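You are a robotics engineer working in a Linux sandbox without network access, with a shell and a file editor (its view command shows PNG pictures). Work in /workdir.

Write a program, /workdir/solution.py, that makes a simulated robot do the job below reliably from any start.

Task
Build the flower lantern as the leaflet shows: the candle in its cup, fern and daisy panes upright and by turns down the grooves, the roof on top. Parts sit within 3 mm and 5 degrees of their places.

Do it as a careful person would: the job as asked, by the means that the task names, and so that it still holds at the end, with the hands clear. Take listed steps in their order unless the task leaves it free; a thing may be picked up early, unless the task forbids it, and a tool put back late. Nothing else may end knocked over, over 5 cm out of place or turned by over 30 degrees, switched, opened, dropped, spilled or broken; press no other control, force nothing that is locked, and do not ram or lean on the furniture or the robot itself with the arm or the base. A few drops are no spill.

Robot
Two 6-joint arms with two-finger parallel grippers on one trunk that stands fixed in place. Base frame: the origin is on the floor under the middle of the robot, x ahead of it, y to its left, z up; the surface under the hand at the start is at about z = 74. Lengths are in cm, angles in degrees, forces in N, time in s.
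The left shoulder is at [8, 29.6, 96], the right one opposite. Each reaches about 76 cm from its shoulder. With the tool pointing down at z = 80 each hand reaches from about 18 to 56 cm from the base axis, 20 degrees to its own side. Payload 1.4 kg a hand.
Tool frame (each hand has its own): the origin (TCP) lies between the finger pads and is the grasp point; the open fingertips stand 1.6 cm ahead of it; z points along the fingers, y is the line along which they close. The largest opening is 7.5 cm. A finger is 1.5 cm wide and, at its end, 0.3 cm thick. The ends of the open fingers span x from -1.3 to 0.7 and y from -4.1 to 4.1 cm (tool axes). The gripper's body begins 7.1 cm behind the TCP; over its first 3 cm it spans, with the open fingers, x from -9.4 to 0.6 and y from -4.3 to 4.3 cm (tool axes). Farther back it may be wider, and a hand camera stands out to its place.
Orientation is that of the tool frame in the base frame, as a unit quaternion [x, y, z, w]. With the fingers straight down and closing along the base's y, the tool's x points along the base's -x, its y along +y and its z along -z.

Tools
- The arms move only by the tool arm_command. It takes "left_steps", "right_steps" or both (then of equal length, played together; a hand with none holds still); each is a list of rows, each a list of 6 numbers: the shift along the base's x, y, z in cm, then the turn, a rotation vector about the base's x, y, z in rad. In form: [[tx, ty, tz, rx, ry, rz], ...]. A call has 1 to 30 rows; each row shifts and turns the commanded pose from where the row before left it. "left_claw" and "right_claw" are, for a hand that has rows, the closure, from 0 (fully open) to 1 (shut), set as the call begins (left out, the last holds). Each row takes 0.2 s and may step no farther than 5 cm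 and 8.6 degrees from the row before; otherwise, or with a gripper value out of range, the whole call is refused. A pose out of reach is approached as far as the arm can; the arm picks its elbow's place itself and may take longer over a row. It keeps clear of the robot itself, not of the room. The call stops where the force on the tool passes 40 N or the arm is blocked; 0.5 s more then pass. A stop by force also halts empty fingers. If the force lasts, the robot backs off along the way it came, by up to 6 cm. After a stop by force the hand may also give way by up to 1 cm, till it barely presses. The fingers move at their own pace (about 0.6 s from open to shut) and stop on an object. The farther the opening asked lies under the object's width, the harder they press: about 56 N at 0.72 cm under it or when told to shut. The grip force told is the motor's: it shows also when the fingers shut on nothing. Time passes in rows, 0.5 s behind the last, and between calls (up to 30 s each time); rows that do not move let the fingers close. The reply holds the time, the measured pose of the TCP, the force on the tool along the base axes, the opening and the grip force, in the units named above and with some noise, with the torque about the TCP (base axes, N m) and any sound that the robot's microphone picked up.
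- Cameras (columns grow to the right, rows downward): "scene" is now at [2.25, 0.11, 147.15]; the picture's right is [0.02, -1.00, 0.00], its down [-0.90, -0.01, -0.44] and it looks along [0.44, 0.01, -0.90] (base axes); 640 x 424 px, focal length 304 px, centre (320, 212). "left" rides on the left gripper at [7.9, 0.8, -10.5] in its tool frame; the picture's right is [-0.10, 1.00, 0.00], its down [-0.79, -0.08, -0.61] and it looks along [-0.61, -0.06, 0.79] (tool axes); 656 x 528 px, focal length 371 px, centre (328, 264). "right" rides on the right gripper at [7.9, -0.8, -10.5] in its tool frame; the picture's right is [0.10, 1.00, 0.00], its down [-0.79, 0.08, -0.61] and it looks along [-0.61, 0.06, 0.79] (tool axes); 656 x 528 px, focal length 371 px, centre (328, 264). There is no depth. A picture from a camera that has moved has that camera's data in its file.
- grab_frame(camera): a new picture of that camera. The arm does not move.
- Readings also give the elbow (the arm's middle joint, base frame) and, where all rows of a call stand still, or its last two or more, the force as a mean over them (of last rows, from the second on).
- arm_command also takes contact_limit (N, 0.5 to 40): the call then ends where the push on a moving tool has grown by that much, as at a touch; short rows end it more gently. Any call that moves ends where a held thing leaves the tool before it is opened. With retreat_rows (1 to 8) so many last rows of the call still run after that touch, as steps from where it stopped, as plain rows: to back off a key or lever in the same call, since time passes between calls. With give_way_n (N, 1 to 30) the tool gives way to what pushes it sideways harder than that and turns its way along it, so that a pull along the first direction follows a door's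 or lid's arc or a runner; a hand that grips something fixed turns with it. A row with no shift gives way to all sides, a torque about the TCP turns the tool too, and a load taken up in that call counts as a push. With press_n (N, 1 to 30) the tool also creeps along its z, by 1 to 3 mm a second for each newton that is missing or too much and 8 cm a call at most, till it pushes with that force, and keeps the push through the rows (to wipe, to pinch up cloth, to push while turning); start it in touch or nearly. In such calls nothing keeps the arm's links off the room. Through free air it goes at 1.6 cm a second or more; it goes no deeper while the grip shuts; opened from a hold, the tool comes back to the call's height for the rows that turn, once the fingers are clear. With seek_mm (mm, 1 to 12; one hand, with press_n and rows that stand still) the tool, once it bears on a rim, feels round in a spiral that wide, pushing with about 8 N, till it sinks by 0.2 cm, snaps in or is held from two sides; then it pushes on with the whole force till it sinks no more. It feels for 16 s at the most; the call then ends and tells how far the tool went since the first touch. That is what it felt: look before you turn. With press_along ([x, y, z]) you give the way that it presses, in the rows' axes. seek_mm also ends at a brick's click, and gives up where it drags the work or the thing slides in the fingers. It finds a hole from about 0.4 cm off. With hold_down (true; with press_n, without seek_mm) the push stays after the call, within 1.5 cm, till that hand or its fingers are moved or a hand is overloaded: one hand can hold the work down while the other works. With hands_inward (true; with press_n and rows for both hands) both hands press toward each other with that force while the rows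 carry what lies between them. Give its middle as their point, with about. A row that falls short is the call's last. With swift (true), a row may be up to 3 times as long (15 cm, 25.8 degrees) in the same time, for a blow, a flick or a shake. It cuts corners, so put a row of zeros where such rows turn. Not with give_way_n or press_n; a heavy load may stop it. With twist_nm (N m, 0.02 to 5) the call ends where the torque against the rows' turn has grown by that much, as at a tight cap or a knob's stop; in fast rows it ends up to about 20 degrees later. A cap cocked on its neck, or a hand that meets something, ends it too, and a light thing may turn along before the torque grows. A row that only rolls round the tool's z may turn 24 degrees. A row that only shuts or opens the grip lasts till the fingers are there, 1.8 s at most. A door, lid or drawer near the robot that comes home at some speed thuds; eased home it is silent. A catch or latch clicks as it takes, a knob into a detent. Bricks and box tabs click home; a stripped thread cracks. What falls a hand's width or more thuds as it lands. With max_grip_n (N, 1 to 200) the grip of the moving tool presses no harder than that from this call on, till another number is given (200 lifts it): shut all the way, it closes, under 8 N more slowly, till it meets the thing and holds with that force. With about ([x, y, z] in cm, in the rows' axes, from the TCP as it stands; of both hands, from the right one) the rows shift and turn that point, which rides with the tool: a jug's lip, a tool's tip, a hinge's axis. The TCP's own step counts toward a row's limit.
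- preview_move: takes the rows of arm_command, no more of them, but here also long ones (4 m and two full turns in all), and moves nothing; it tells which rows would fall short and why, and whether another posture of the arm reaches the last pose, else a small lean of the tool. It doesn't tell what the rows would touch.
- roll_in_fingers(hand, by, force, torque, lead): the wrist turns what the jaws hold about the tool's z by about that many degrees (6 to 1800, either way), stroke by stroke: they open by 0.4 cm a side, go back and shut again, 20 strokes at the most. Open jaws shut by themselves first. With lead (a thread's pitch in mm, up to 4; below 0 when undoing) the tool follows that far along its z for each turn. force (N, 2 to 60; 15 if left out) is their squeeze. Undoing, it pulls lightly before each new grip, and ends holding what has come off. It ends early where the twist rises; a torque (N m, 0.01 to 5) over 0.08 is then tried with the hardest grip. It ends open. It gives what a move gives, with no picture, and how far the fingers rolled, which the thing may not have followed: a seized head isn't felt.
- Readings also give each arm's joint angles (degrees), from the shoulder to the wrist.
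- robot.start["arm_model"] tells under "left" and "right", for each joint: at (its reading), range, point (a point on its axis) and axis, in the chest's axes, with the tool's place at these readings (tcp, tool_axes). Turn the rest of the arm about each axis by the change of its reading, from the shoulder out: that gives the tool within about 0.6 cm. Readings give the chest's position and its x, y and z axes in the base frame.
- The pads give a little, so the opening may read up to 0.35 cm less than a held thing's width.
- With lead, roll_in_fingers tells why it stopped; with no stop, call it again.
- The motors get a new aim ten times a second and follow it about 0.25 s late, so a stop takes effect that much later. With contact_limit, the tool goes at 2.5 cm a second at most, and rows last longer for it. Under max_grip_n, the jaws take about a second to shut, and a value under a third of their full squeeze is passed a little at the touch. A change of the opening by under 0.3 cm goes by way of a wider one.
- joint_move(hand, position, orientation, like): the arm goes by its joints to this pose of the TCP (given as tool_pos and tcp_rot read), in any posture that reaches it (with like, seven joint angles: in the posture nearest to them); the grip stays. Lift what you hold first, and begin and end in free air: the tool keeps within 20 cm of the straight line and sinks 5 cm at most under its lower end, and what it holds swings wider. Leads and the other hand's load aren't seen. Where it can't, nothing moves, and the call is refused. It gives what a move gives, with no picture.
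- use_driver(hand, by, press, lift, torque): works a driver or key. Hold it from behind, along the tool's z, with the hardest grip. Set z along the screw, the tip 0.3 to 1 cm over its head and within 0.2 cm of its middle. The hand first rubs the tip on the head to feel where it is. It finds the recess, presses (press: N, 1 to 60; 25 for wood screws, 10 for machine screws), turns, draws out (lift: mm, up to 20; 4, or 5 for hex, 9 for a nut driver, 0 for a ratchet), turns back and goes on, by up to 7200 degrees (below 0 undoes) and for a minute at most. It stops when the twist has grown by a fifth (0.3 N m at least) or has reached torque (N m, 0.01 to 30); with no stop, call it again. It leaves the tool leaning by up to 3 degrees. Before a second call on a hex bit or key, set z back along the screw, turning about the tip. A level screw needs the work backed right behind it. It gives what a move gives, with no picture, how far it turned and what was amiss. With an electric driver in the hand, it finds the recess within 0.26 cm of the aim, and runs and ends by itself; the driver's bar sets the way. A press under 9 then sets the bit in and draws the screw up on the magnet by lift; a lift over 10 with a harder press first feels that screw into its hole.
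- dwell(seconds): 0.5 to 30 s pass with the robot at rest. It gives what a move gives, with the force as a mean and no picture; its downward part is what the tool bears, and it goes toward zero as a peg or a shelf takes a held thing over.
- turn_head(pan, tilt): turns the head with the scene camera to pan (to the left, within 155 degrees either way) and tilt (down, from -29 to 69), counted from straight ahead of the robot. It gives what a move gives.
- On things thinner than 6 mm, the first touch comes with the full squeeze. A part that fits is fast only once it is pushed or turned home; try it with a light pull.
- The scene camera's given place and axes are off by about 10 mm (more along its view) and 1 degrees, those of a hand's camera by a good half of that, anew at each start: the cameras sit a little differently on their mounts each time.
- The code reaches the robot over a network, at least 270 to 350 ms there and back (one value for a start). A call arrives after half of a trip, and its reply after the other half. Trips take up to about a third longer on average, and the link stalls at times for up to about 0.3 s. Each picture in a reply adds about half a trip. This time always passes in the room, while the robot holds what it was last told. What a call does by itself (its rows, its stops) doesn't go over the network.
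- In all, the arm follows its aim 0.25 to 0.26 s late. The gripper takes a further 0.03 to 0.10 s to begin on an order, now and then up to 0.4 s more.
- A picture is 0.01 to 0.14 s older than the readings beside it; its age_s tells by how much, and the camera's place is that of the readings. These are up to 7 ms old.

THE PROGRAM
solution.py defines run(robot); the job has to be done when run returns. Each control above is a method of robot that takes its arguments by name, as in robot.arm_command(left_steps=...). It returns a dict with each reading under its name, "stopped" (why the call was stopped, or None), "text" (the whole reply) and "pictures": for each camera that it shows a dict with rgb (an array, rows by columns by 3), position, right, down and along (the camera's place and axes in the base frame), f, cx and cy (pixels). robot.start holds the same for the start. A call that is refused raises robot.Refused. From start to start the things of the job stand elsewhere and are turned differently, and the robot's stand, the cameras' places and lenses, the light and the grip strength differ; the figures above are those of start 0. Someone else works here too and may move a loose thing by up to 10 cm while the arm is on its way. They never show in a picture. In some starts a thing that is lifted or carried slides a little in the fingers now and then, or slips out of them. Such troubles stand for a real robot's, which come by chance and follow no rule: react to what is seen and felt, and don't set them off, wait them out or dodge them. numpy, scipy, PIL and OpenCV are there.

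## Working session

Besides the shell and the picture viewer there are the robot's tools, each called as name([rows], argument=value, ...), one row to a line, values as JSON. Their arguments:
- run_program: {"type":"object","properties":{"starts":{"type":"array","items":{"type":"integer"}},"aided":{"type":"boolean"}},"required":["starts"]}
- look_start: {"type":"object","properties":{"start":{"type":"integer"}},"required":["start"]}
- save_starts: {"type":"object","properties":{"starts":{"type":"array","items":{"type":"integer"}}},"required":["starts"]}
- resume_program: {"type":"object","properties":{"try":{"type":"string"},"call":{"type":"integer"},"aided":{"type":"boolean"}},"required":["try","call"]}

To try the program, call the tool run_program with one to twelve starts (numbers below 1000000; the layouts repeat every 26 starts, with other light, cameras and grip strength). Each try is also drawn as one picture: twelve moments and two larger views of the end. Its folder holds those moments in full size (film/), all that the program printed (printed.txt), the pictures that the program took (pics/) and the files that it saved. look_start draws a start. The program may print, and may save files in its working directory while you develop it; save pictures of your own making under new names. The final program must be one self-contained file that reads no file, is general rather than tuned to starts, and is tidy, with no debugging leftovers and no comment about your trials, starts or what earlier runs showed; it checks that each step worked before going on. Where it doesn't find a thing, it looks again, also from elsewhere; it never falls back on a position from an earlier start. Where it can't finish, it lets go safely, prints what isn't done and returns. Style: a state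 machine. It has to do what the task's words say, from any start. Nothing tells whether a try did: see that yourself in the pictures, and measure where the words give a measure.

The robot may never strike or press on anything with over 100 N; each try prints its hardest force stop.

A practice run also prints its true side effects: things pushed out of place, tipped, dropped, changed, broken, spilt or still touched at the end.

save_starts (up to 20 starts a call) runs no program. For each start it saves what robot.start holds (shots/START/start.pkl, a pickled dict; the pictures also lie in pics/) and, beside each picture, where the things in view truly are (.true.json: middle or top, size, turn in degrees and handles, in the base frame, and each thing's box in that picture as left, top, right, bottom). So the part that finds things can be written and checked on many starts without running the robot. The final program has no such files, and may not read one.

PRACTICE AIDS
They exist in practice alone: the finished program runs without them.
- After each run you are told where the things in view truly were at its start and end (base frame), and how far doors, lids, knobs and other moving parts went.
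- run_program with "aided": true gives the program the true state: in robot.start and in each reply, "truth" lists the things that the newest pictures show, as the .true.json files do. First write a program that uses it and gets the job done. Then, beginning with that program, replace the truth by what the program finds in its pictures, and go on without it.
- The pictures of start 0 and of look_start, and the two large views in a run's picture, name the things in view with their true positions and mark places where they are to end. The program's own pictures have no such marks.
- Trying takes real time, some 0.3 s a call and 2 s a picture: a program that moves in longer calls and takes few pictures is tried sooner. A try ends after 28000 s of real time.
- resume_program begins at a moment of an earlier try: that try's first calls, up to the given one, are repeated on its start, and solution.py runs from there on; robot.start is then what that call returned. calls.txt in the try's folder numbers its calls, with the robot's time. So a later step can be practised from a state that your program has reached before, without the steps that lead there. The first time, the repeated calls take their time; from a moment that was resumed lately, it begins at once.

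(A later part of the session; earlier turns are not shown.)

```bash
cd /workdir && ls . src dev runs && wc -l src/*.py && cat src/p1_geometry.py src/p2_shapes.py
```

```text
.:
dev
pics
runs
shots
solution.py
src
start0

dev:
__pycache__
build.py
devlog.py
kin.py
kin0.py
lib.py
m1.py
m10.py
m11.py
m2.py
m3.py
m4.py
m5.py
m6.py
m7.py
m8.py
m9.py
show.py
t1.py
t2.py
t3.py
t4.py
t4r.py
t5.py
t6.py
t7.py
tl.py
v0.py
xlib.py

runs:
002_start1
004_start1
005_start1
006_start1
007_start1
007_start2
008_start1
008_start2
008_start3
008_start4
009_start16
009_start3

src:
p1_geometry.py
p2_shapes.py
p3_vision.py
p4_arm.py
p5_scene.py
p6_plan.py
  128 src/p1_geometry.py
  232 src/p2_shapes.py
  234 src/p3_vision.py
  190 src/p4_arm.py
   95 src/p5_scene.py
  165 src/p6_plan.py
 1044 total
"""Builds the flower lantern: the candle, three fern panes, three daisy panes, the roof.

The hand cameras find the parts by fitting their shapes to the edges in a picture. Every
fit also refines the joint offsets of the arm that carries the camera. Lengths are in cm,
angles in degrees; a pose is a 4 x 4 matrix and a twist is [shift, rotation vector in rad].
"""
import itertools
import math
from functools import cache, cached_property

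import cv2
import numpy as np
from scipy.spatial.transform import Rotation

cv2.setNumThreads(1)


# ------------------------------------------------------------------------------- poses

def frame(rotation, place):
    pose = np.eye(4)
    pose[:3, :3], pose[:3, 3] = rotation, place
    return pose


def shift(x=0.0, y=0.0, z=0.0):
    pose = np.eye(4)
    pose[:3, 3] = x, y, z
    return pose


def turn(axis, degrees):
    i, j = {"x": (1, 2), "y": (2, 0), "z": (0, 1)}[axis]
    c, s = math.cos(math.radians(degrees)), math.sin(math.radians(degrees))
    pose = np.eye(4)
    pose[i, i], pose[i, j], pose[j, i], pose[j, j] = c, -s, s, c
    return pose


def inverse(pose):
    return frame(pose[:3, :3].T, -pose[:3, :3].T @ pose[:3, 3])


def carry(pose, points):
    return np.asarray(points, float) @ pose[:3, :3].T + pose[:3, 3]


def from_twist(twist):
    return frame(cv2.Rodrigues(np.array(twist[3:], float))[0], twist[:3])


def to_twist(pose):
    return np.r_[pose[:3, 3], Rotation.from_matrix(pose[:3, :3]).as_rotvec()]


def blend(start, goal, share):
    return start @ from_twist(share * to_twist(inverse(start) @ goal))


def spread(shifts, angles):
    """Covariance of a twist with these standard deviations, in cm and degrees."""
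    return np.diag(np.r_[np.ones(3) * shifts, np.radians(np.ones(3) * angles)] ** 2 + 1e-10)


def seen_from(pose, covariance):
    """The covariance of a twist about the frame at this pose, in the frame around it."""
    rotation = pose[:3, :3]
    lever = np.cross(pose[:3, 3], rotation.T).T
    adjoint = np.block([[rotation, lever], [np.zeros((3, 3)), rotation]])
    return adjoint @ covariance @ adjoint.T


def heading_of(vector):
    return math.degrees(math.atan2(vector[1], vector[0]))


def lean_of(pose):
    return math.degrees(math.acos(np.clip(pose[2, 2], -1, 1)))


def wrap(degrees, period=360.0):
    return (degrees + period / 2) % period - period / 2


def tool_at(place, heading, tilt):
    """A tool whose fingers lean by tilt toward the heading, with its camera behind them."""
    return shift(*place) @ turn("z", heading) @ turn("y", 180 - tilt)


# -------------------------------------------------------------------------- kinematics

SIDE = {"left": 1.0, "right": -1.0}
LOWEST = np.array([-148.0, -88, 29, -88, 2, -118])
HIGHEST = np.array([173.0, 118, 175, 88, 178, 118])
UPPER_ARM, FOREARM = 26.4, math.hypot(24.5, 6.0)
FOREARM_KINK = math.degrees(math.atan2(6.0, 24.5))


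def forward(hand, q):
    side = SIDE[hand]
    return (shift(6, 30 * side, 96) @ turn("z", -side * q[0]) @ shift(x=2) @ turn("y", q[1])
            @ shift(z=UPPER_ARM) @ turn("y", q[2] - 90) @ shift(24.5, 0, 6) @ turn("y", q[3] - 90)
            @ shift(z=-7.4) @ turn("x", side * (q[4] - 90)) @ turn("z", side * q[5])
            @ shift(-4.4, 0, -16.62) @ turn("y", 180))


def joints_for(hand, tool):
    """The joint angles for a tool pose; beyond the arm's length the elbow comes out straight."""
    side = SIDE[hand]
    wrist = carry(tool, [-4.4, 0, -16.62]) - [6, 30 * side, 96]
    azimuth = heading_of(wrist)
    x, _, z = (turn("z", -azimuth) @ tool)[:3, :3].T
    pitch, sideways = math.atan2(-z[0], -z[2]), math.asin(np.clip(z[1], -1, 1))
    out = math.hypot(wrist[0], wrist[1]) + 7.4 * math.sin(pitch) - 2
    up = wrist[2] + 7.4 * math.cos(pitch)
    span = math.hypot(out, up)

    def corner(a, b, opposite):
        return math.degrees(math.acos(max(-1, min(1, (a * a + b * b - opposite ** 2) / (2 * a * b)))))

    shoulder = math.degrees(math.atan2(out, up)) - corner(UPPER_ARM, span, FOREARM)
    elbow = 180 - corner(UPPER_ARM, FOREARM, span) + FOREARM_KINK
    unrolled = np.array([-math.cos(pitch), 0, math.sin(pitch)])
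    roll = math.degrees(math.atan2(x @ np.cross(z, unrolled), x @ unrolled))
    return np.array([-side * azimuth, shoulder, elbow, 180 + math.degrees(pitch) - shoulder - elbow,
                     90 + side * math.degrees(sideways), -side * roll])


# ------------------------------------------------------------------------------ shapes

TABLE_HEIGHT = 74.0
PLATE, POST_TOP, POST_CIRCLE, POST_RADIUS = 1.4, 11.3, 6.625, 0.936
PANE_WIDTH, PANE_THICKNESS, PANE_HEIGHT = 5.6, 0.4, 10.0
CANDLE_RADIUS, CANDLE_HEIGHT = 1.9, 4.5
KNOB_RADIUS, ROOF_SEAT = 1.25, 10.8
TABLE, DARK, BROWN, GOLD, PINE, FERN, DAISY, COPPER, WAX, EITHER_PANE = range(10)
UP = np.array([0, 0, 1.0])

# A pane's frame has its origin in the middle of its foot, x along its width and z up.
GROOVES = [turn("z", 60 * k - 60) @ shift(0, POST_CIRCLE * math.sqrt(0.75), PLATE) for k in range(6)]
POCKETS = [shift(x, y, 0.6) for y in (-6.2, 0, 6.2) for x in (-4, 4)]


def ring(corners, radius, z):
    angles = 2 * np.pi * np.arange(corners) / corners
    return np.c_[radius * np.cos(angles), radius * np.sin(angles), np.full(corners, z)]


def rectangle(low, high, z):
    return np.array([[low[0], low[1], z], [high[0], low[1], z], [high[0], high[1], z], [low[0], high[1], z]])


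class Shape:
    """Points on a thing's edges, coloured points on its faces, and the solids that hide them."""

    def __init__(self):
        self.edges = np.zeros((0, 4, 3))      # point, step to the next, the two faces' normals
        self.sharp = np.zeros(0, bool)        # shows also where it is not an outline
        self.patches = np.zeros((0, 2, 3))    # point, normal
        self.colours = np.zeros(0, int)
        self.solids = []                      # convex bodies as planes [normal, -offset]

    def edge(self, a, b, first, second, spacing=0.7, sharp=True):
        a, b = np.array(a, float), np.array(b, float)
        count = max(1, round(np.linalg.norm(b - a) / spacing))
        step = (b - a) / count
        rows = [[a + (k + 0.5) * step, step, first, second] for k in range(count)]
        self.edges = np.concatenate([self.edges, rows])
        self.sharp = np.r_[self.sharp, [sharp] * count]

    def paint(self, points, normal, colour):
        self.patches = np.concatenate([self.patches, [[point, normal] for point in points]])
        self.colours = np.r_[self.colours, [colour] * len(points)]

    def block(self, low, high, colour=None, spacing=0.7, smooth=False, rims="low high"):
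        """A convex body between two level polygons."""
        after = np.roll(low, -1, 0)
        normals = np.cross(after - low, high - low)
        normals /= np.linalg.norm(normals, axis=1)[:, None]
        for i, normal in enumerate(normals):
            j = (i + 1) % len(low)
            self.edge(low[i], high[i], normal, normals[i - 1], spacing, not smooth)
            if "low" in rims:
                self.edge(low[i], low[j], normal, -UP, spacing)
            if "high" in rims:
                self.edge(high[i], high[j], normal, UP, spacing)
            if colour is not None:
                self.paint(self.grid(low[i], low[j], high[i], high[j]), normal, colour)
        walls = np.c_[normals, -(normals * low).sum(1)]
        self.solids.append(np.vstack([walls, [0, 0, 1, -high[0, 2]], [0, 0, -1, low[0, 2]]]))

    @staticmethod
    def grid(a, b, c, d, spacing=2.0):
        across, along = (max(1, round(np.linalg.norm(side) / spacing)) for side in (b - a, c - a))
        return [(a + (b - a) * u) * (1 - v) + (c + (d - c) * u) * v
                for u in (np.arange(across) + 0.5) / across for v in (np.arange(along) + 0.5) / along]

    def surround(self, radius):
        """Adds the bare table around a thing that stands on it."""
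        self.paint(ring(18, radius, 0), UP, TABLE)
        return self

    def add(self, other, pose=np.eye(4), edges=True):
        def placed(rows):
            rows = rows @ pose[:3, :3].T
            rows[:, 0] += pose[:3, 3]
            return rows

        if edges:
            self.edges, self.sharp = np.concatenate([self.edges, placed(other.edges)]), np.r_[self.sharp, other.sharp]
        self.patches = np.concatenate([self.patches, placed(other.patches)])
        self.colours = np.r_[self.colours, other.colours]
        return self.hide_behind(other, pose)

    def hide_behind(self, other, pose):
        back = inverse(pose)
        self.solids += [planes @ back for planes in other.solids]
        return self


@cache
def post_shape():
    post, top = Shape(), ring(12, POST_RADIUS, POST_TOP)
    post.block(ring(12, POST_RADIUS, PLATE), top, BROWN, smooth=True, rims="")
    post.paint([[0.2, 0, POST_TOP]], UP, BROWN)
    for i in (0, 1, 2, 5, 6, 9, 10, 11):
        post.edge(top[i], top[(i + 1) % 12], UP, turn("z", 30 * i + 15)[:3, 0], 0.25)
    for angle in (120, 240):
        groove = turn("z", angle)
        corners = carry(groove, rectangle([0.398, -0.267], [0.864, 0.267], POST_TOP))
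        for i in (0, 2, 3):
            post.edge(corners[i], corners[(i + 1) % 4], UP, UP, 0.25)
        for lip in corners[1:3]:
            post.edge(lip, [*lip[:2], PLATE], groove[:3, 0], groove[:3, 0], 1.0)
    return post


@cache
def base_shape():
    base = Shape()
    base.block(ring(6, 8.3, 0), ring(6, 8.3, PLATE), spacing=0.5)
    base.paint([*ring(6, 1.0, PLATE), *ring(12, 3.6, PLATE), *ring(18, 5.2, PLATE)], UP, DARK)
    base.paint(ring(24, 2.21, 2.2), UP, GOLD)
    for radius in (2.03, 2.39):
        rim = ring(24, radius, 2.2)
        for a, b in zip(rim, np.roll(rim, -1, 0)):
            base.edge(a, b, UP, UP)
    for k in range(6):
        base.add(post_shape(), turn("z", 60 * k) @ shift(x=POST_CIRCLE))
    return base


@cache
def pane_shape(kind=None, slack=0.0):
    """A pane; with slack, the room that it may take up as it leans in its pocket."""
    pane, half = Shape(), np.array([PANE_WIDTH, PANE_THICKNESS]) / 2
    wide = half + [0, slack]
    pane.block(rectangle(-half, half, 0), rectangle(-wide, wide, PANE_HEIGHT), spacing=0.35)
    if kind is not None:
        for side in (-1, 1):
            y = side * wide[1]
            pane.paint([[x, y, z] for x in (-1.8, 0, 1.8) for z in (2.5, 4.5, 6.5, 8.5)], [0, side, 0], kind)
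    return pane


@cache
def held_pane_shape():
    """A pane as its own hand's camera sees it, edge on; its two corners tell if it has slid."""
    pane, x, y = Shape().add(pane_shape()), -PANE_WIDTH / 2, PANE_THICKNESS / 4
    for _ in range(5):
        pane.edge([x, -y, 0], [x, y, 0], [-1, 0, 0], -UP, y)
        pane.edge([x, -y, PANE_HEIGHT], [x, y, PANE_HEIGHT], [-1, 0, 0], UP, y)
    return pane


@cache
def rack_shape():
    rack = Shape()

    def box(low, high, bottom, top):
        rack.block(rectangle(low, high, bottom), rectangle(low, high, top), spacing=0.9)

    box([-7.6, -7.4], [7.6, 7.4], 0, 0.55)
    for row in (-6.2, 0, 6.2):
        for near in (row - 1.08, row + 0.3):
            box([-7.6, near], [7.6, near + 0.78], 0.55, 2.38)
            rack.paint([[x, near + 0.4, 2.38] for x in range(-6, 7, 2)], UP, PINE)
        for start, end in ((-7.6, -6.96), (-1.05, 1.05), (6.96, 7.6)):
            box([start, row - 0.3], [end, row + 0.3], 0.55, 2.38)
    rack.paint([[x, y, 0.55] for x in range(-6, 7, 2) for y in (-4, -2.2, 2.2, 4)], UP, PINE)
    return rack


@cache
def candle_shape():
    candle = Shape()
    candle.block(ring(24, CANDLE_RADIUS, 0.1), ring(24, CANDLE_RADIUS, CANDLE_HEIGHT), WAX, 0.4, smooth=True)
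    candle.paint(ring(12, 1.3, CANDLE_HEIGHT), UP, WAX)
    return candle


@cache
def roof_shape():
    roof, eaves = Shape(), ring(6, 8.33, 1.3)
    roof.block(ring(6, 8.33, 0), eaves, spacing=0.5, rims="low")
    roof.block(eaves, ring(6, 2.31, 2.8), COPPER, smooth=True, rims="")
    for k in range(6):
        outward = turn("z", 60 * k + 30)[:3, 0]
        roof.edge(eaves[k], eaves[(k + 1) % 6], outward, 0.28 * outward + 0.96 * UP, 0.5)
    roof.block(ring(24, KNOB_RADIUS, 3.83), ring(24, KNOB_RADIUS, 5.3), GOLD, 0.4, smooth=True)
    roof.paint(ring(8, 0.6, 5.3), UP, GOLD)
    return roof


@cache
def finger_shape(hand, opening):
    """The outlines of both fingers as the hand's camera sees them, in the tool frame."""
    fingers, facing = Shape(), [1, 0, -1]
    for side in (-1, 1):
        root = 2.39 if side == SIDE[hand] else 2.55
        lines = [[(0.6, 0.32, 1.3), (0.587, 0.708, -0.8), 0.2],
                 [(0.582, 0.94, -1.5), (0.561, 2.185, -4.4), 0.2],
                 [(0.557, root, -5.1), (0.55, root + 0.01, -5.9), 0.12],
                 [(0.603, 0.04, 1.567), (0.603, 0.2, 1.567), 0.05],
                 [(-1.415, -0.015, 0.6), (-4.5, 0.19, -2.8), 0.25]]
        if side != SIDE[hand]:
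            lines.append([(0.55, 0.3, -6.046), (0.55, 2.2, -6.046), 0.2])
        for a, b, spacing in lines:
            a, b = ([x, side * (opening / 2 + y), z] for x, y, z in (a, b))
            fingers.edge(a, b, facing, facing, spacing)
    return fingers


def finger_pieces(opening):
    """Corners of convex pieces that together cover the fingers and their rail."""
    sections = [(1.6, -0.8, 0.33), (0.6, -1.45, 0.46), (-1.0, -2.9, 0.76), (-4.8, -6.4, 2.45), (-6.2, -9.4, 2.6)]
    pieces = [[[x, side * (opening / 2 + y), z] for z, back, thick in pair for x in (back, 0.62) for y in (0, thick)]
              for side in (-1, 1) for pair in zip(sections, sections[1:])]
    return pieces + [[[x, y, z] for x in (-4.5, 0.62) for y in (-6.4, 6.4) for z in (-6.0, -10.0)]]


@cache
def hand_points(opening):
    """Points on the outside of the fingers, the gripper's body and the camera."""
    boxes = [((-9.4, 0.6), (-5.0, 5.0), (-12.0, -7.1)), ((6.0, 11.0), (-3.0, 3.0), (-14.0, -9.0))]
    pieces = finger_pieces(opening)[:-1] + [[[x, y, z] for x in a for y in b for z in c] for a, b, c in boxes]
    points = []
    for corners in np.array(pieces):
        for i, j in ((i, i | bit) for i in range(8) for bit in (1, 2, 4) if not i & bit):
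            points += list(np.linspace(corners[i], corners[j], 2 + int(np.linalg.norm(corners[i] - corners[j]) / 0.8)))
    return np.unique(np.round(points, 2), axis=0)


def clearance(points, solids):
    """About how far the points stay off the solids."""
    planes = np.vstack(solids)
    starts = np.cumsum([0] + [len(solid) for solid in solids[:-1]])
    return np.maximum.reduceat(points @ planes[:, :3].T + planes[:, 3], starts, axis=1).min()
```

```bash
cd /workdir && cat src/p3_vision.py src/p4_arm.py
```

```text
# ------------------------------------------------------------------------------ vision

RANDOM = np.random.default_rng(0)

# Ranges of log red/blue, of log green over both, and of log brightness over the table's.
COLOURS = {
    TABLE: [(-0.55, -0.15), (-0.02, 0.08), (-0.9, 0.4)],
    DARK: [(-0.07, 0.13), (-0.03, 0.03), (-1.1, -0.15)],
    BROWN: [(0.15, 0.9), (-0.06, 0.025), (-1.9, -0.35)],
    GOLD: [(0.6, 2.4), (0.13, 0.5), (-1.3, 0.4)],
    PINE: [(0.3, 0.78), (0.015, 0.11), (-0.6, 0.45)],
    FERN: [(0.05, 0.55), (0.125, 0.45), (-1.7, 0.3)],
    DAISY: [(0.1, 0.75), (-0.45, -0.075), (-1.4, 0.3)],
    COPPER: [(0.25, 0.92), (-0.035, 0.06), (-0.55, 0.3)],
    WAX: [(-0.03, 0.22), (-0.01, 0.06), (-0.35, 0.9)],
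}


def hidden(eye, points, solids):
    """Which of the points lie behind one of the solids."""
    if not solids or not len(points):
        return np.zeros(len(points), bool)
    planes = np.vstack(solids)
    starts = np.cumsum([0] + [len(solid) for solid in solids[:-1]])
    rate = (points - eye) @ planes[:, :3].T + 1e-12
    along = -(planes[:, :3] @ eye + planes[:, 3] + 0.04) / rate
    enters = np.maximum.reduceat(np.where(rate < 0, along, 0), starts, axis=1)
    leaves = np.minimum.reduceat(np.where(rate > 0, along, 1), starts, axis=1)
    return (np.maximum(enters, 0) < np.minimum(leaves, 1)).any(1)


def balanced(colours):
    """Weights for coloured points that give a colour with few points a fair say."""
    weights = np.bincount(colours)[colours] ** -0.5
    return weights / weights.sum()


class Fit:
    """A shape's pose in the camera frame, and how well the picture bears it out."""

    def __init__(self, pose, information=np.zeros((6, 6)), support=0.0, count=0, tint=0.0):
        self.pose, self.information = pose, information
        self.support, self.count, self.tint = support, count, tint


class View:
    """One picture of a hand's camera."""

    def __init__(self, picture, mount):
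        self.mount = mount
        self.rgb = np.ascontiguousarray(picture["rgb"], np.uint8)
        self.image = cv2.GaussianBlur(self.rgb.astype(np.float32), (0, 0), 0.6)
        self.focal, self.centre = picture["f"], np.array([picture["cx"], picture["cy"]]) - 0.5
        self.size = np.array(self.rgb.shape[1::-1])
        self.covered = np.zeros(self.rgb.shape[:2], np.uint8)

    def project(self, points):
        return self.focal * points[..., :2] / np.maximum(points[..., 2:], 0.5) + self.centre

    def cover(self, pieces):
        """Marks what these convex pieces of the hand hide."""
        for corners in pieces:
            outline = cv2.convexHull(self.project(carry(inverse(self.mount), corners)).round().astype(np.int32))
            cv2.fillConvexPoly(self.covered, outline, 1)
            cv2.polylines(self.covered, [outline], True, 1, 7)

    def shows(self, points):
        pixels = self.project(points)
        inside = (points[:, 2] > 2) & (pixels > 3).all(1) & (pixels < self.size - 4).all(1)
        columns, rows = pixels[inside].astype(int).T
        before_fingers = carry(self.mount, points[inside])[:, 0] > 0.9
        inside[inside] = before_fingers | (self.covered[rows, columns] == 0)
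        return inside

    def visible_edges(self, shape, pose):
        """Edge points in sight, in the shape's frame, and their normals in the picture."""
        eye, (points, steps, first, second) = inverse(pose)[:3, 3], shape.edges.transpose(1, 0, 2)
        a, b = (((eye - points) * normal).sum(1) > 0 for normal in (first, second))
        keep = ((a != b) | (shape.sharp & a & b)) & self.shows(carry(pose, points))
        keep[keep] = ~hidden(eye, points[keep], shape.solids)
        points, steps = points[keep], steps[keep]
        run = self.project(carry(pose, points + steps / 2)) - self.project(carry(pose, points - steps / 2))
        length = np.linalg.norm(run, axis=1)
        keep = length > 0.8
        return points[keep], run[keep][:, ::-1] * [1, -1] / length[keep, None]

    def visible_patches(self, shape, pose, anywhere=False):
        eye, (points, normals) = inverse(pose)[:3, 3], shape.patches.transpose(1, 0, 2)
        rays = (eye - points) / np.linalg.norm(eye - points, axis=1)[:, None]
        keep = ((rays * normals).sum(1) > 0.15) & (anywhere or self.shows(carry(pose, points)))
        keep[keep] = ~hidden(eye, points[keep], shape.solids)
        return points[keep], shape.colours[keep]

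    def nearest_edges(self, pixels, normals, window):
        """How far along each normal the best edge lies, and a weight for it from 0 to 1."""
        reach = math.ceil(2.5 * window) + 1
        steps = np.arange(-reach, reach + 0.1, 0.5)
        profile = 0
        for aside in (-1, 0, 1):
            line = (pixels + aside * normals[:, ::-1] * [1, -1])[:, None] + steps[:, None] * normals[:, None]
            profile += cv2.remap(self.image, line.astype(np.float32), None, cv2.INTER_CUBIC,
                                 borderMode=cv2.BORDER_REPLICATE)
        slope = np.linalg.norm(profile[:, 2:] - profile[:, :-2], axis=2) / 3
        before, here, after = slope[:, :-2], slope[:, 1:-1], slope[:, 2:]
        peak = (here > before) & (here >= after)
        offsets = steps[2:-2] + peak * 0.25 * (before - after) / np.minimum(before - 2 * here + after, -1e-6)
        weights = peak * here ** 2 / (here ** 2 + 100) * np.exp(-0.5 * (offsets / window) ** 2)
        best = np.arange(len(pixels)), weights.argmax(1)
        return offsets[best], weights[best]

    def sensitivity(self, pose, points, normals):
        """How many pixels each point moves along its normal for a twist of the shape."""
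        placed = carry(pose, points)
        slant = (normals * placed[:, :2]).sum(1) / placed[:, 2]
        pull = (np.c_[normals, -slant] * self.focal / placed[:, 2:]) @ pose[:3, :3]
        return np.c_[pull, np.cross(points, pull)]

    def refine(self, shape, prior, covariance, start=None, windows=(3, 3, 2, 2, 1.5, 1, 1, 0.8, 0.8)):
        """Pulls the shape onto the edges near it."""
        pose, belief = prior if start is None else start, np.linalg.inv(covariance)
        for window in windows:
            points, normals = self.visible_edges(shape, pose)
            if len(points) < 8:
                return Fit(prior)
            offsets, weights = self.nearest_edges(self.project(carry(pose, points)), normals, window)
            slopes = self.sensitivity(pose, points, normals)
            weighted = slopes.T * weights / window ** 2
            information = weighted @ slopes
            astray = to_twist(inverse(prior) @ pose)
            pose = pose @ from_twist(np.linalg.solve(information + belief, weighted @ offsets - belief @ astray))
        return Fit(pose, information, weights.mean(), len(points), self.tint(shape, pose))

    @cached_property
    def edge_distances(self):
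        """For eight directions, each pixel's distance from an edge whose normal points that way."""
        dx, dy = (cv2.Sobel(self.image, cv2.CV_32F, *order) for order in ((1, 0), (0, 1)))
        strongest = (dx * dx + dy * dy).argmax(2)[..., None]
        dx, dy = (np.take_along_axis(d, strongest, 2)[..., 0] for d in (dx, dy))
        edges = (cv2.Canny(dx.astype(np.int16), dy.astype(np.int16), 30, 60, L2gradient=True) > 0) & (self.covered == 0)
        angles = np.degrees(np.arctan2(dy, dx))
        return np.array([cv2.distanceTransform(np.uint8(~(edges & (abs(wrap(angles - 22.5 * k, 180)) < 20))),
                                               cv2.DIST_L2, 3) for k in range(8)])

    @cached_property
    def colour_maps(self):
        """For each colour, how well each pixel matches it, from 0 to 1."""
        red, green, blue = np.log(cv2.GaussianBlur(self.image, (0, 0), 1.0) + 12).transpose(2, 0, 1)
        brightness = (red + green + blue) / 3
        table = (blue - red > 0.15) & (blue > 4.2) & (self.covered == 0)
        brightness -= np.median(brightness[table]) if table.sum() > 2000 else 5.1
        traits = [(red - blue, 0.05), (green - (red + blue) / 2, 0.015), (brightness, 0.12)]
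        maps = [np.exp(-0.5 * sum(((trait - trait.clip(*limits)) / softness) ** 2
                                  for (trait, softness), limits in zip(traits, ranges)).clip(0, 30))
                for ranges in COLOURS.values()]
        maps = np.array(maps + [np.maximum(maps[FERN], maps[DAISY])])
        maps[:, self.covered > 0] = 0.3
        return maps

    def tint(self, shape, pose):
        """How well the picture's colours bear out the shape's; 0 where none of it is in sight."""
        patches, colours = self.visible_patches(shape, pose)
        if not (colours != TABLE).any():
            return 0.0
        values = self.look_up(self.colour_maps, colours, pose, np.zeros((1, 6)), patches, 0)
        return float(values[0] @ balanced(colours))

    def look_up(self, maps, layers, pose, twists, points, outside):
        """Values of the maps under the points, a row for each twist of the pose."""
        rotations = Rotation.from_rotvec(twists[:, 3:]).as_matrix().transpose(0, 2, 1)
        pixels = self.project(carry(pose, points @ rotations + twists[:, None, :3])) + 0.5
        inside = np.clip(pixels, 0, self.size - 1).astype(int)
        values = maps[layers, inside[..., 1], inside[..., 0]]
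        return np.where((abs(pixels - inside) < 2).all(2), values, outside)

    def align(self, shape, prior, covariance, rounds=14, tries=160):
        """A random search for the pose, for when the prior is too vague to refine."""
        root, belief = np.linalg.cholesky(covariance), np.linalg.inv(covariance)
        mean, scatter = np.zeros(6), root
        for _ in range(rounds):
            pose = prior @ from_twist(mean)
            points, normals = self.visible_edges(shape, pose)
            if len(points) < 8:
                break
            chosen = RANDOM.permutation(len(points))[:160]
            points, normals = points[chosen], normals[chosen]
            blur = np.median(np.linalg.norm(self.sensitivity(pose, points, normals) @ scatter, axis=1))
            twists = mean + RANDOM.standard_normal((tries, 6)) @ scatter.T
            layers = np.round(np.arctan2(normals[:, 1], normals[:, 0]) * 8 / np.pi).astype(int) % 8
            distances = self.look_up(self.edge_distances, layers, prior, twists, points, 99)
            scores = (1 / (1 + (distances / max(1.2, 0.3 * blur)) ** 2)).mean(1)
            patches, colours = self.visible_patches(shape, pose)
            if len(patches):
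                scores += self.look_up(self.colour_maps, colours, prior, twists, patches, 0.3) @ balanced(colours)
            scores -= 0.004 * (twists @ belief * twists).sum(1)
            best = twists[np.argsort(-scores)[:tries // 8]]
            moved = best - mean
            mean = best.mean(0)
            scatter = np.linalg.cholesky(0.75 * moved.T @ moved / len(best) + 0.25 * scatter @ scatter.T)
        return prior @ from_twist(mean)

    def locate(self, shape, prior, covariance, tries=2):
        """The best fit near the prior."""
        points, normals = self.visible_edges(shape, prior)
        fits = [self.refine(shape, prior, covariance)]
        if len(points):
            blur = np.linalg.norm(self.sensitivity(prior, points, normals) @ np.linalg.cholesky(covariance), axis=1)
            for attempt in range(tries):
                if fits[-1].support < 0.78 or (attempt == 0 and np.median(blur) > 6):
                    fits.append(self.refine(shape, prior, covariance, self.align(shape, prior, covariance)))
        return max(fits, key=lambda fit: fit.support + 0.5 * fit.tint)

    def candidates(self, shape, table, period, count):
        """Places on the table, as (x, y, yaw), where the colours best fit the shape."""
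        nudges = np.array([[x, y, 0] for x in np.arange(-4.5, 4.6, 1.5) for y in np.arange(-4.5, 4.6, 1.5)])
        found = []
        for x in np.arange(16, 72, 10.5):
            for y in np.arange(-52.5, 53, 10.5):
                middle = carry(table, [x, y, 3])
                if middle[2] < 5 or (abs(self.project(middle) - self.centre) > self.centre + 70).any():
                    continue
                for yaw in np.arange(0, period, 12):
                    pose = table @ shift(x, y) @ turn("z", yaw)
                    patches, colours = self.visible_patches(shape, pose, anywhere=True)
                    twists = np.c_[carry(turn("z", -yaw), nudges), 0 * nudges]
                    scores = self.look_up(self.colour_maps, colours, pose, twists, patches, 0.25) @ balanced(colours)
                    found.append((scores.max(), *(nudges[scores.argmax(), :2] + [x, y]), yaw))
        best = []
        for _, x, y, yaw in sorted(found, reverse=True):
            if len(best) < count and all(math.hypot(x - a, y - b) > 4 or abs(wrap(yaw - c, period)) > 15
                                         for a, b, c in best):
                best.append((x, y, yaw))
        return best


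# ------------------------------------------------------------ what is known of the scene

class Belief:
    """A Kalman filter over each arm's six joint offsets and its shift, and the things' x, y and yaw."""

    PARTS = {"left": range(0, 9), "right": range(9, 18),
             "base": range(18, 21), "rack": range(21, 24), "candle": range(24, 27), "roof": range(27, 30)}

    def __init__(self):
        self.mean = np.zeros(30)
        self.covariance = np.diag(np.r_[[1.0, 1.0, 1.0, 3, 3, 4, 0.7, 0.5, 0.6] * 2, [1.0] * 12] ** 2)
        self.known = set()

    def tool(self, hand, joints):
        errors = self.mean[self.PARTS[hand]]
        return shift(*errors[6:]) @ forward(hand, joints + errors[:6])

    def joints(self, hand, tool):
        errors = self.mean[self.PARTS[hand]]
        return joints_for(hand, shift(*-errors[6:]) @ tool) - errors[:6]

    def camera(self, view):
        return self.tool(view.hand, view.joints) @ view.mount

    def place(self, name):
        x, y, yaw = self.mean[self.PARTS[name]]
        return shift(x, y, TABLE_HEIGHT) @ turn("z", yaw)

    def put(self, name, pose, within=5.0, degrees=20.0):
        part = self.PARTS[name]
        self.mean[part] = *pose[:2, 3], heading_of(pose[:3, 0])
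        self.covariance[part, :] = self.covariance[:, part] = 0
        self.loosen(name, within, degrees)
        self.known.add(name)

    def loosen(self, name, within, degrees):
        part = self.PARTS[name]
        self.covariance[part, part] += np.array([within, within, degrees]) ** 2

    def expect(self, view, name):
        """A thing's pose in the camera frame, its slopes over the state, and its covariance."""
        pose = inverse(self.camera(view)) @ self.place(name)
        slopes = np.zeros((6, len(self.mean)))
        for i in (*self.PARTS[view.hand], *self.PARTS[name]):
            self.mean[i] += 1e-3
            slopes[:, i] = to_twist(inverse(pose) @ inverse(self.camera(view)) @ self.place(name)) / 1e-3
            self.mean[i] -= 1e-3
        play = seen_from(inverse(view.mount @ pose), spread(0.12, 0.3))
        return pose, slopes, slopes @ self.covariance @ slopes.T + play

    def learn(self, view, name, fit):
        before = self.mean.copy()
        for _ in range(3):
            pose, slopes, covariance = self.expect(view, name)
            gain = self.covariance @ slopes.T @ np.linalg.inv(covariance)
            self.mean = before + gain @ (to_twist(inverse(pose) @ fit.pose) + slopes @ (self.mean - before))
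        left_over = np.linalg.inv(np.linalg.inv(covariance) + fit.information)
        self.covariance -= gain @ (covariance - left_over) @ gain.T
        part = self.PARTS[view.hand][:6]
        self.covariance[part, part] += 0.05 ** 2


# -------------------------------------------------------------------------------- arms

class Arm:
    """One arm, moved by true tool poses: it allows for joint offsets and for friction."""

    FRICTION = np.array([0.25, 0.6, 0.4, 0.35, 0.35, 0.25])     # degrees that a joint trails by

    def __init__(self, robot, hand, belief):
        self.robot, self.hand, self.belief = robot, hand, belief
        self.read(robot.start)
        self.aim = self.joints.copy()       # the joint angles last commanded
        self.sag = np.zeros(6)              # how far the joints rest short of them, friction apart
        self.drag = np.zeros(6)             # -1 to 1: the way each joint last moved
        self.stated_mount = inverse(self.reading) @ self.stated_pose(robot.start["pictures"][hand])
        self.mount = self.stated_mount
        self.load = None                    # what it holds: a shape and its pose in the tool frame

    @staticmethod
    def stated_pose(picture):
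        axes = np.array([picture["right"], picture["down"], picture["along"]], float).T
        return frame(Rotation.from_matrix(axes).as_matrix(), picture["position"])

    def read(self, reply):
        hand = self.hand
        self.reading = frame(Rotation.from_quat(reply[f"{hand}_tcp_rot"]).as_matrix(), reply[f"{hand}_tool_pos"])
        self.joints = joints_for(hand, self.reading)
        self.opening = reply[f"{hand}_grip_width"]
        self.force = np.array(reply[f"{hand}_contact_force"])

    @property
    def tool(self):
        return self.belief.tool(self.hand, self.joints)

    def joints_at(self, tool):
        return self.belief.joints(self.hand, tool)

    def margin(self, tool):
        """How many degrees the nearest joint limit is away at this pose."""
        joints = self.joints_at(tool)
        return min((joints - LOWEST).min(), (HIGHEST - joints).min())

    def eased(self, tool):
        """The pose, leant outward as far as the wrist's limit calls for."""
        for _ in range(6):
            joints = self.joints_at(tool)
            excess = joints[3] - (HIGHEST[3] - 1.5)
            if excess < 0.05:
                break
            outward = turn("z", -SIDE[self.hand] * joints[0])
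            lean = outward @ turn("y", -0.7 * excess) @ inverse(outward)
            tool = frame(lean[:3, :3] @ tool[:3, :3], tool[:3, 3])
        return tool

    def command(self, rows, **options):
        reply = self.robot.arm_command(**{f"{self.hand}_steps": rows}, **options)
        self.read(reply)
        return reply["stopped"]

    def follow(self, path, touching=False, **options):
        """Takes a row for each pose of the path. Tells whether it ran without a stop."""
        rows, last, aimed = [], self.joints, forward(self.hand, self.aim)
        for tool in path:
            joints = np.clip(self.joints_at(tool), LOWEST + 0.5, HIGHEST - 0.5)
            self.drag = np.clip(self.drag + (joints - last) / 0.1, -1, 1)
            self.aim, last = joints + self.sag + self.FRICTION * self.drag, joints
            pose = forward(self.hand, self.aim)
            row = np.r_[pose[:3, 3] - aimed[:3, 3], to_twist(pose @ inverse(aimed))[3:]]
            parts = max(1, math.ceil(np.linalg.norm(row[:3]) / 4.8), math.ceil(np.linalg.norm(row[3:]) / 0.145))
            rows += [(row / parts).tolist()] * parts
            aimed = pose
        started = self.joints
        for first in range(0, len(rows), 30):
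            if self.command(rows[first:first + 30], **options):
                self.aim, self.drag = self.joints + self.sag, np.zeros(6)
                return False
        if not touching:
            trust = np.clip(0.4 + np.abs(self.joints - started).max() / 10, 0, 1)
            self.sag += trust * (self.aim - self.FRICTION * self.drag - self.joints - self.sag)
        return True

    def way_to(self, start, goal, step, rows=1):
        """Poses along the straight line, turning the way round that the wrist allows."""
        change = self.joints_at(goal) - self.joints_at(start)
        swing = SIDE[self.hand] * (change[5] - change[0])
        swing += wrap(heading_of(goal[:3, 1]) - heading_of(start[:3, 1]) - swing)
        rest = to_twist(inverse(start) @ turn("z", -swing) @ goal)[3:]
        run = goal[:3, 3] - start[:3, 3]
        angle = abs(swing) + math.degrees(np.linalg.norm(rest))
        count = max(rows, math.ceil(np.linalg.norm(run) / step), math.ceil(angle / (2.5 * step)))
        return [self.eased(frame((turn("z", s * swing) @ start @ from_twist(np.r_[0, 0, 0, s * rest]))[:3, :3],
                                 start[:3, 3] + s * run)) for s in np.arange(1, count + 1) / count]

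    def move(self, goal, step=1.5, rows=2, **options):
        return self.follow(self.way_to(self.tool, goal, step, rows), **options)

    def travel(self, goal, height):
        """Goes up to the height, across, and down to the goal."""
        stops = [self.tool]
        for pose in (self.tool, goal):
            if pose[2, 3] < height - 0.3:
                stops.append(shift(z=height - pose[2, 3]) @ pose)
        stops.append(goal)
        return self.follow([pose for a, b in zip(stops, stops[1:]) for pose in self.way_to(a, b, 2.6)])

    def open_to(self, width, **options):
        claw = float(np.clip(1 - width / 7.5, 0, 1))
        self.command([[0.0] * 6] * 3, **{f"{self.hand}_claw": claw}, **options)

    def look(self, picture=None):
        picture = picture or self.robot.grab_frame(camera=self.hand)["pictures"][self.hand]
        view = View(picture, self.mount)
        view.hand, view.load = self.hand, self.load
        view.joints = joints_for(self.hand, self.stated_pose(picture) @ inverse(self.stated_mount))
        view.cover(finger_pieces(self.opening))
        return view

    def calibrate(self, picture=None):
        """Finds where the camera really sits on the hand, from the outlines of the fingers."""
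        view = View(picture or self.robot.grab_frame(camera=self.hand)["pictures"][self.hand], self.mount)
        fingers, prior = finger_shape(self.hand, round(self.opening, 2)), inverse(self.stated_mount)
        covariance = seen_from(self.stated_mount, spread([0.4, 0.4, 0.9], 0.4))
        fit = max((view.refine(fingers, prior, covariance, view.align(fingers, prior, covariance))
                   for _ in range(4)), key=lambda fit: fit.support)
        if fit.support > 0.65:
            self.mount = inverse(fit.pose)
        return fit.support > 0.65
```

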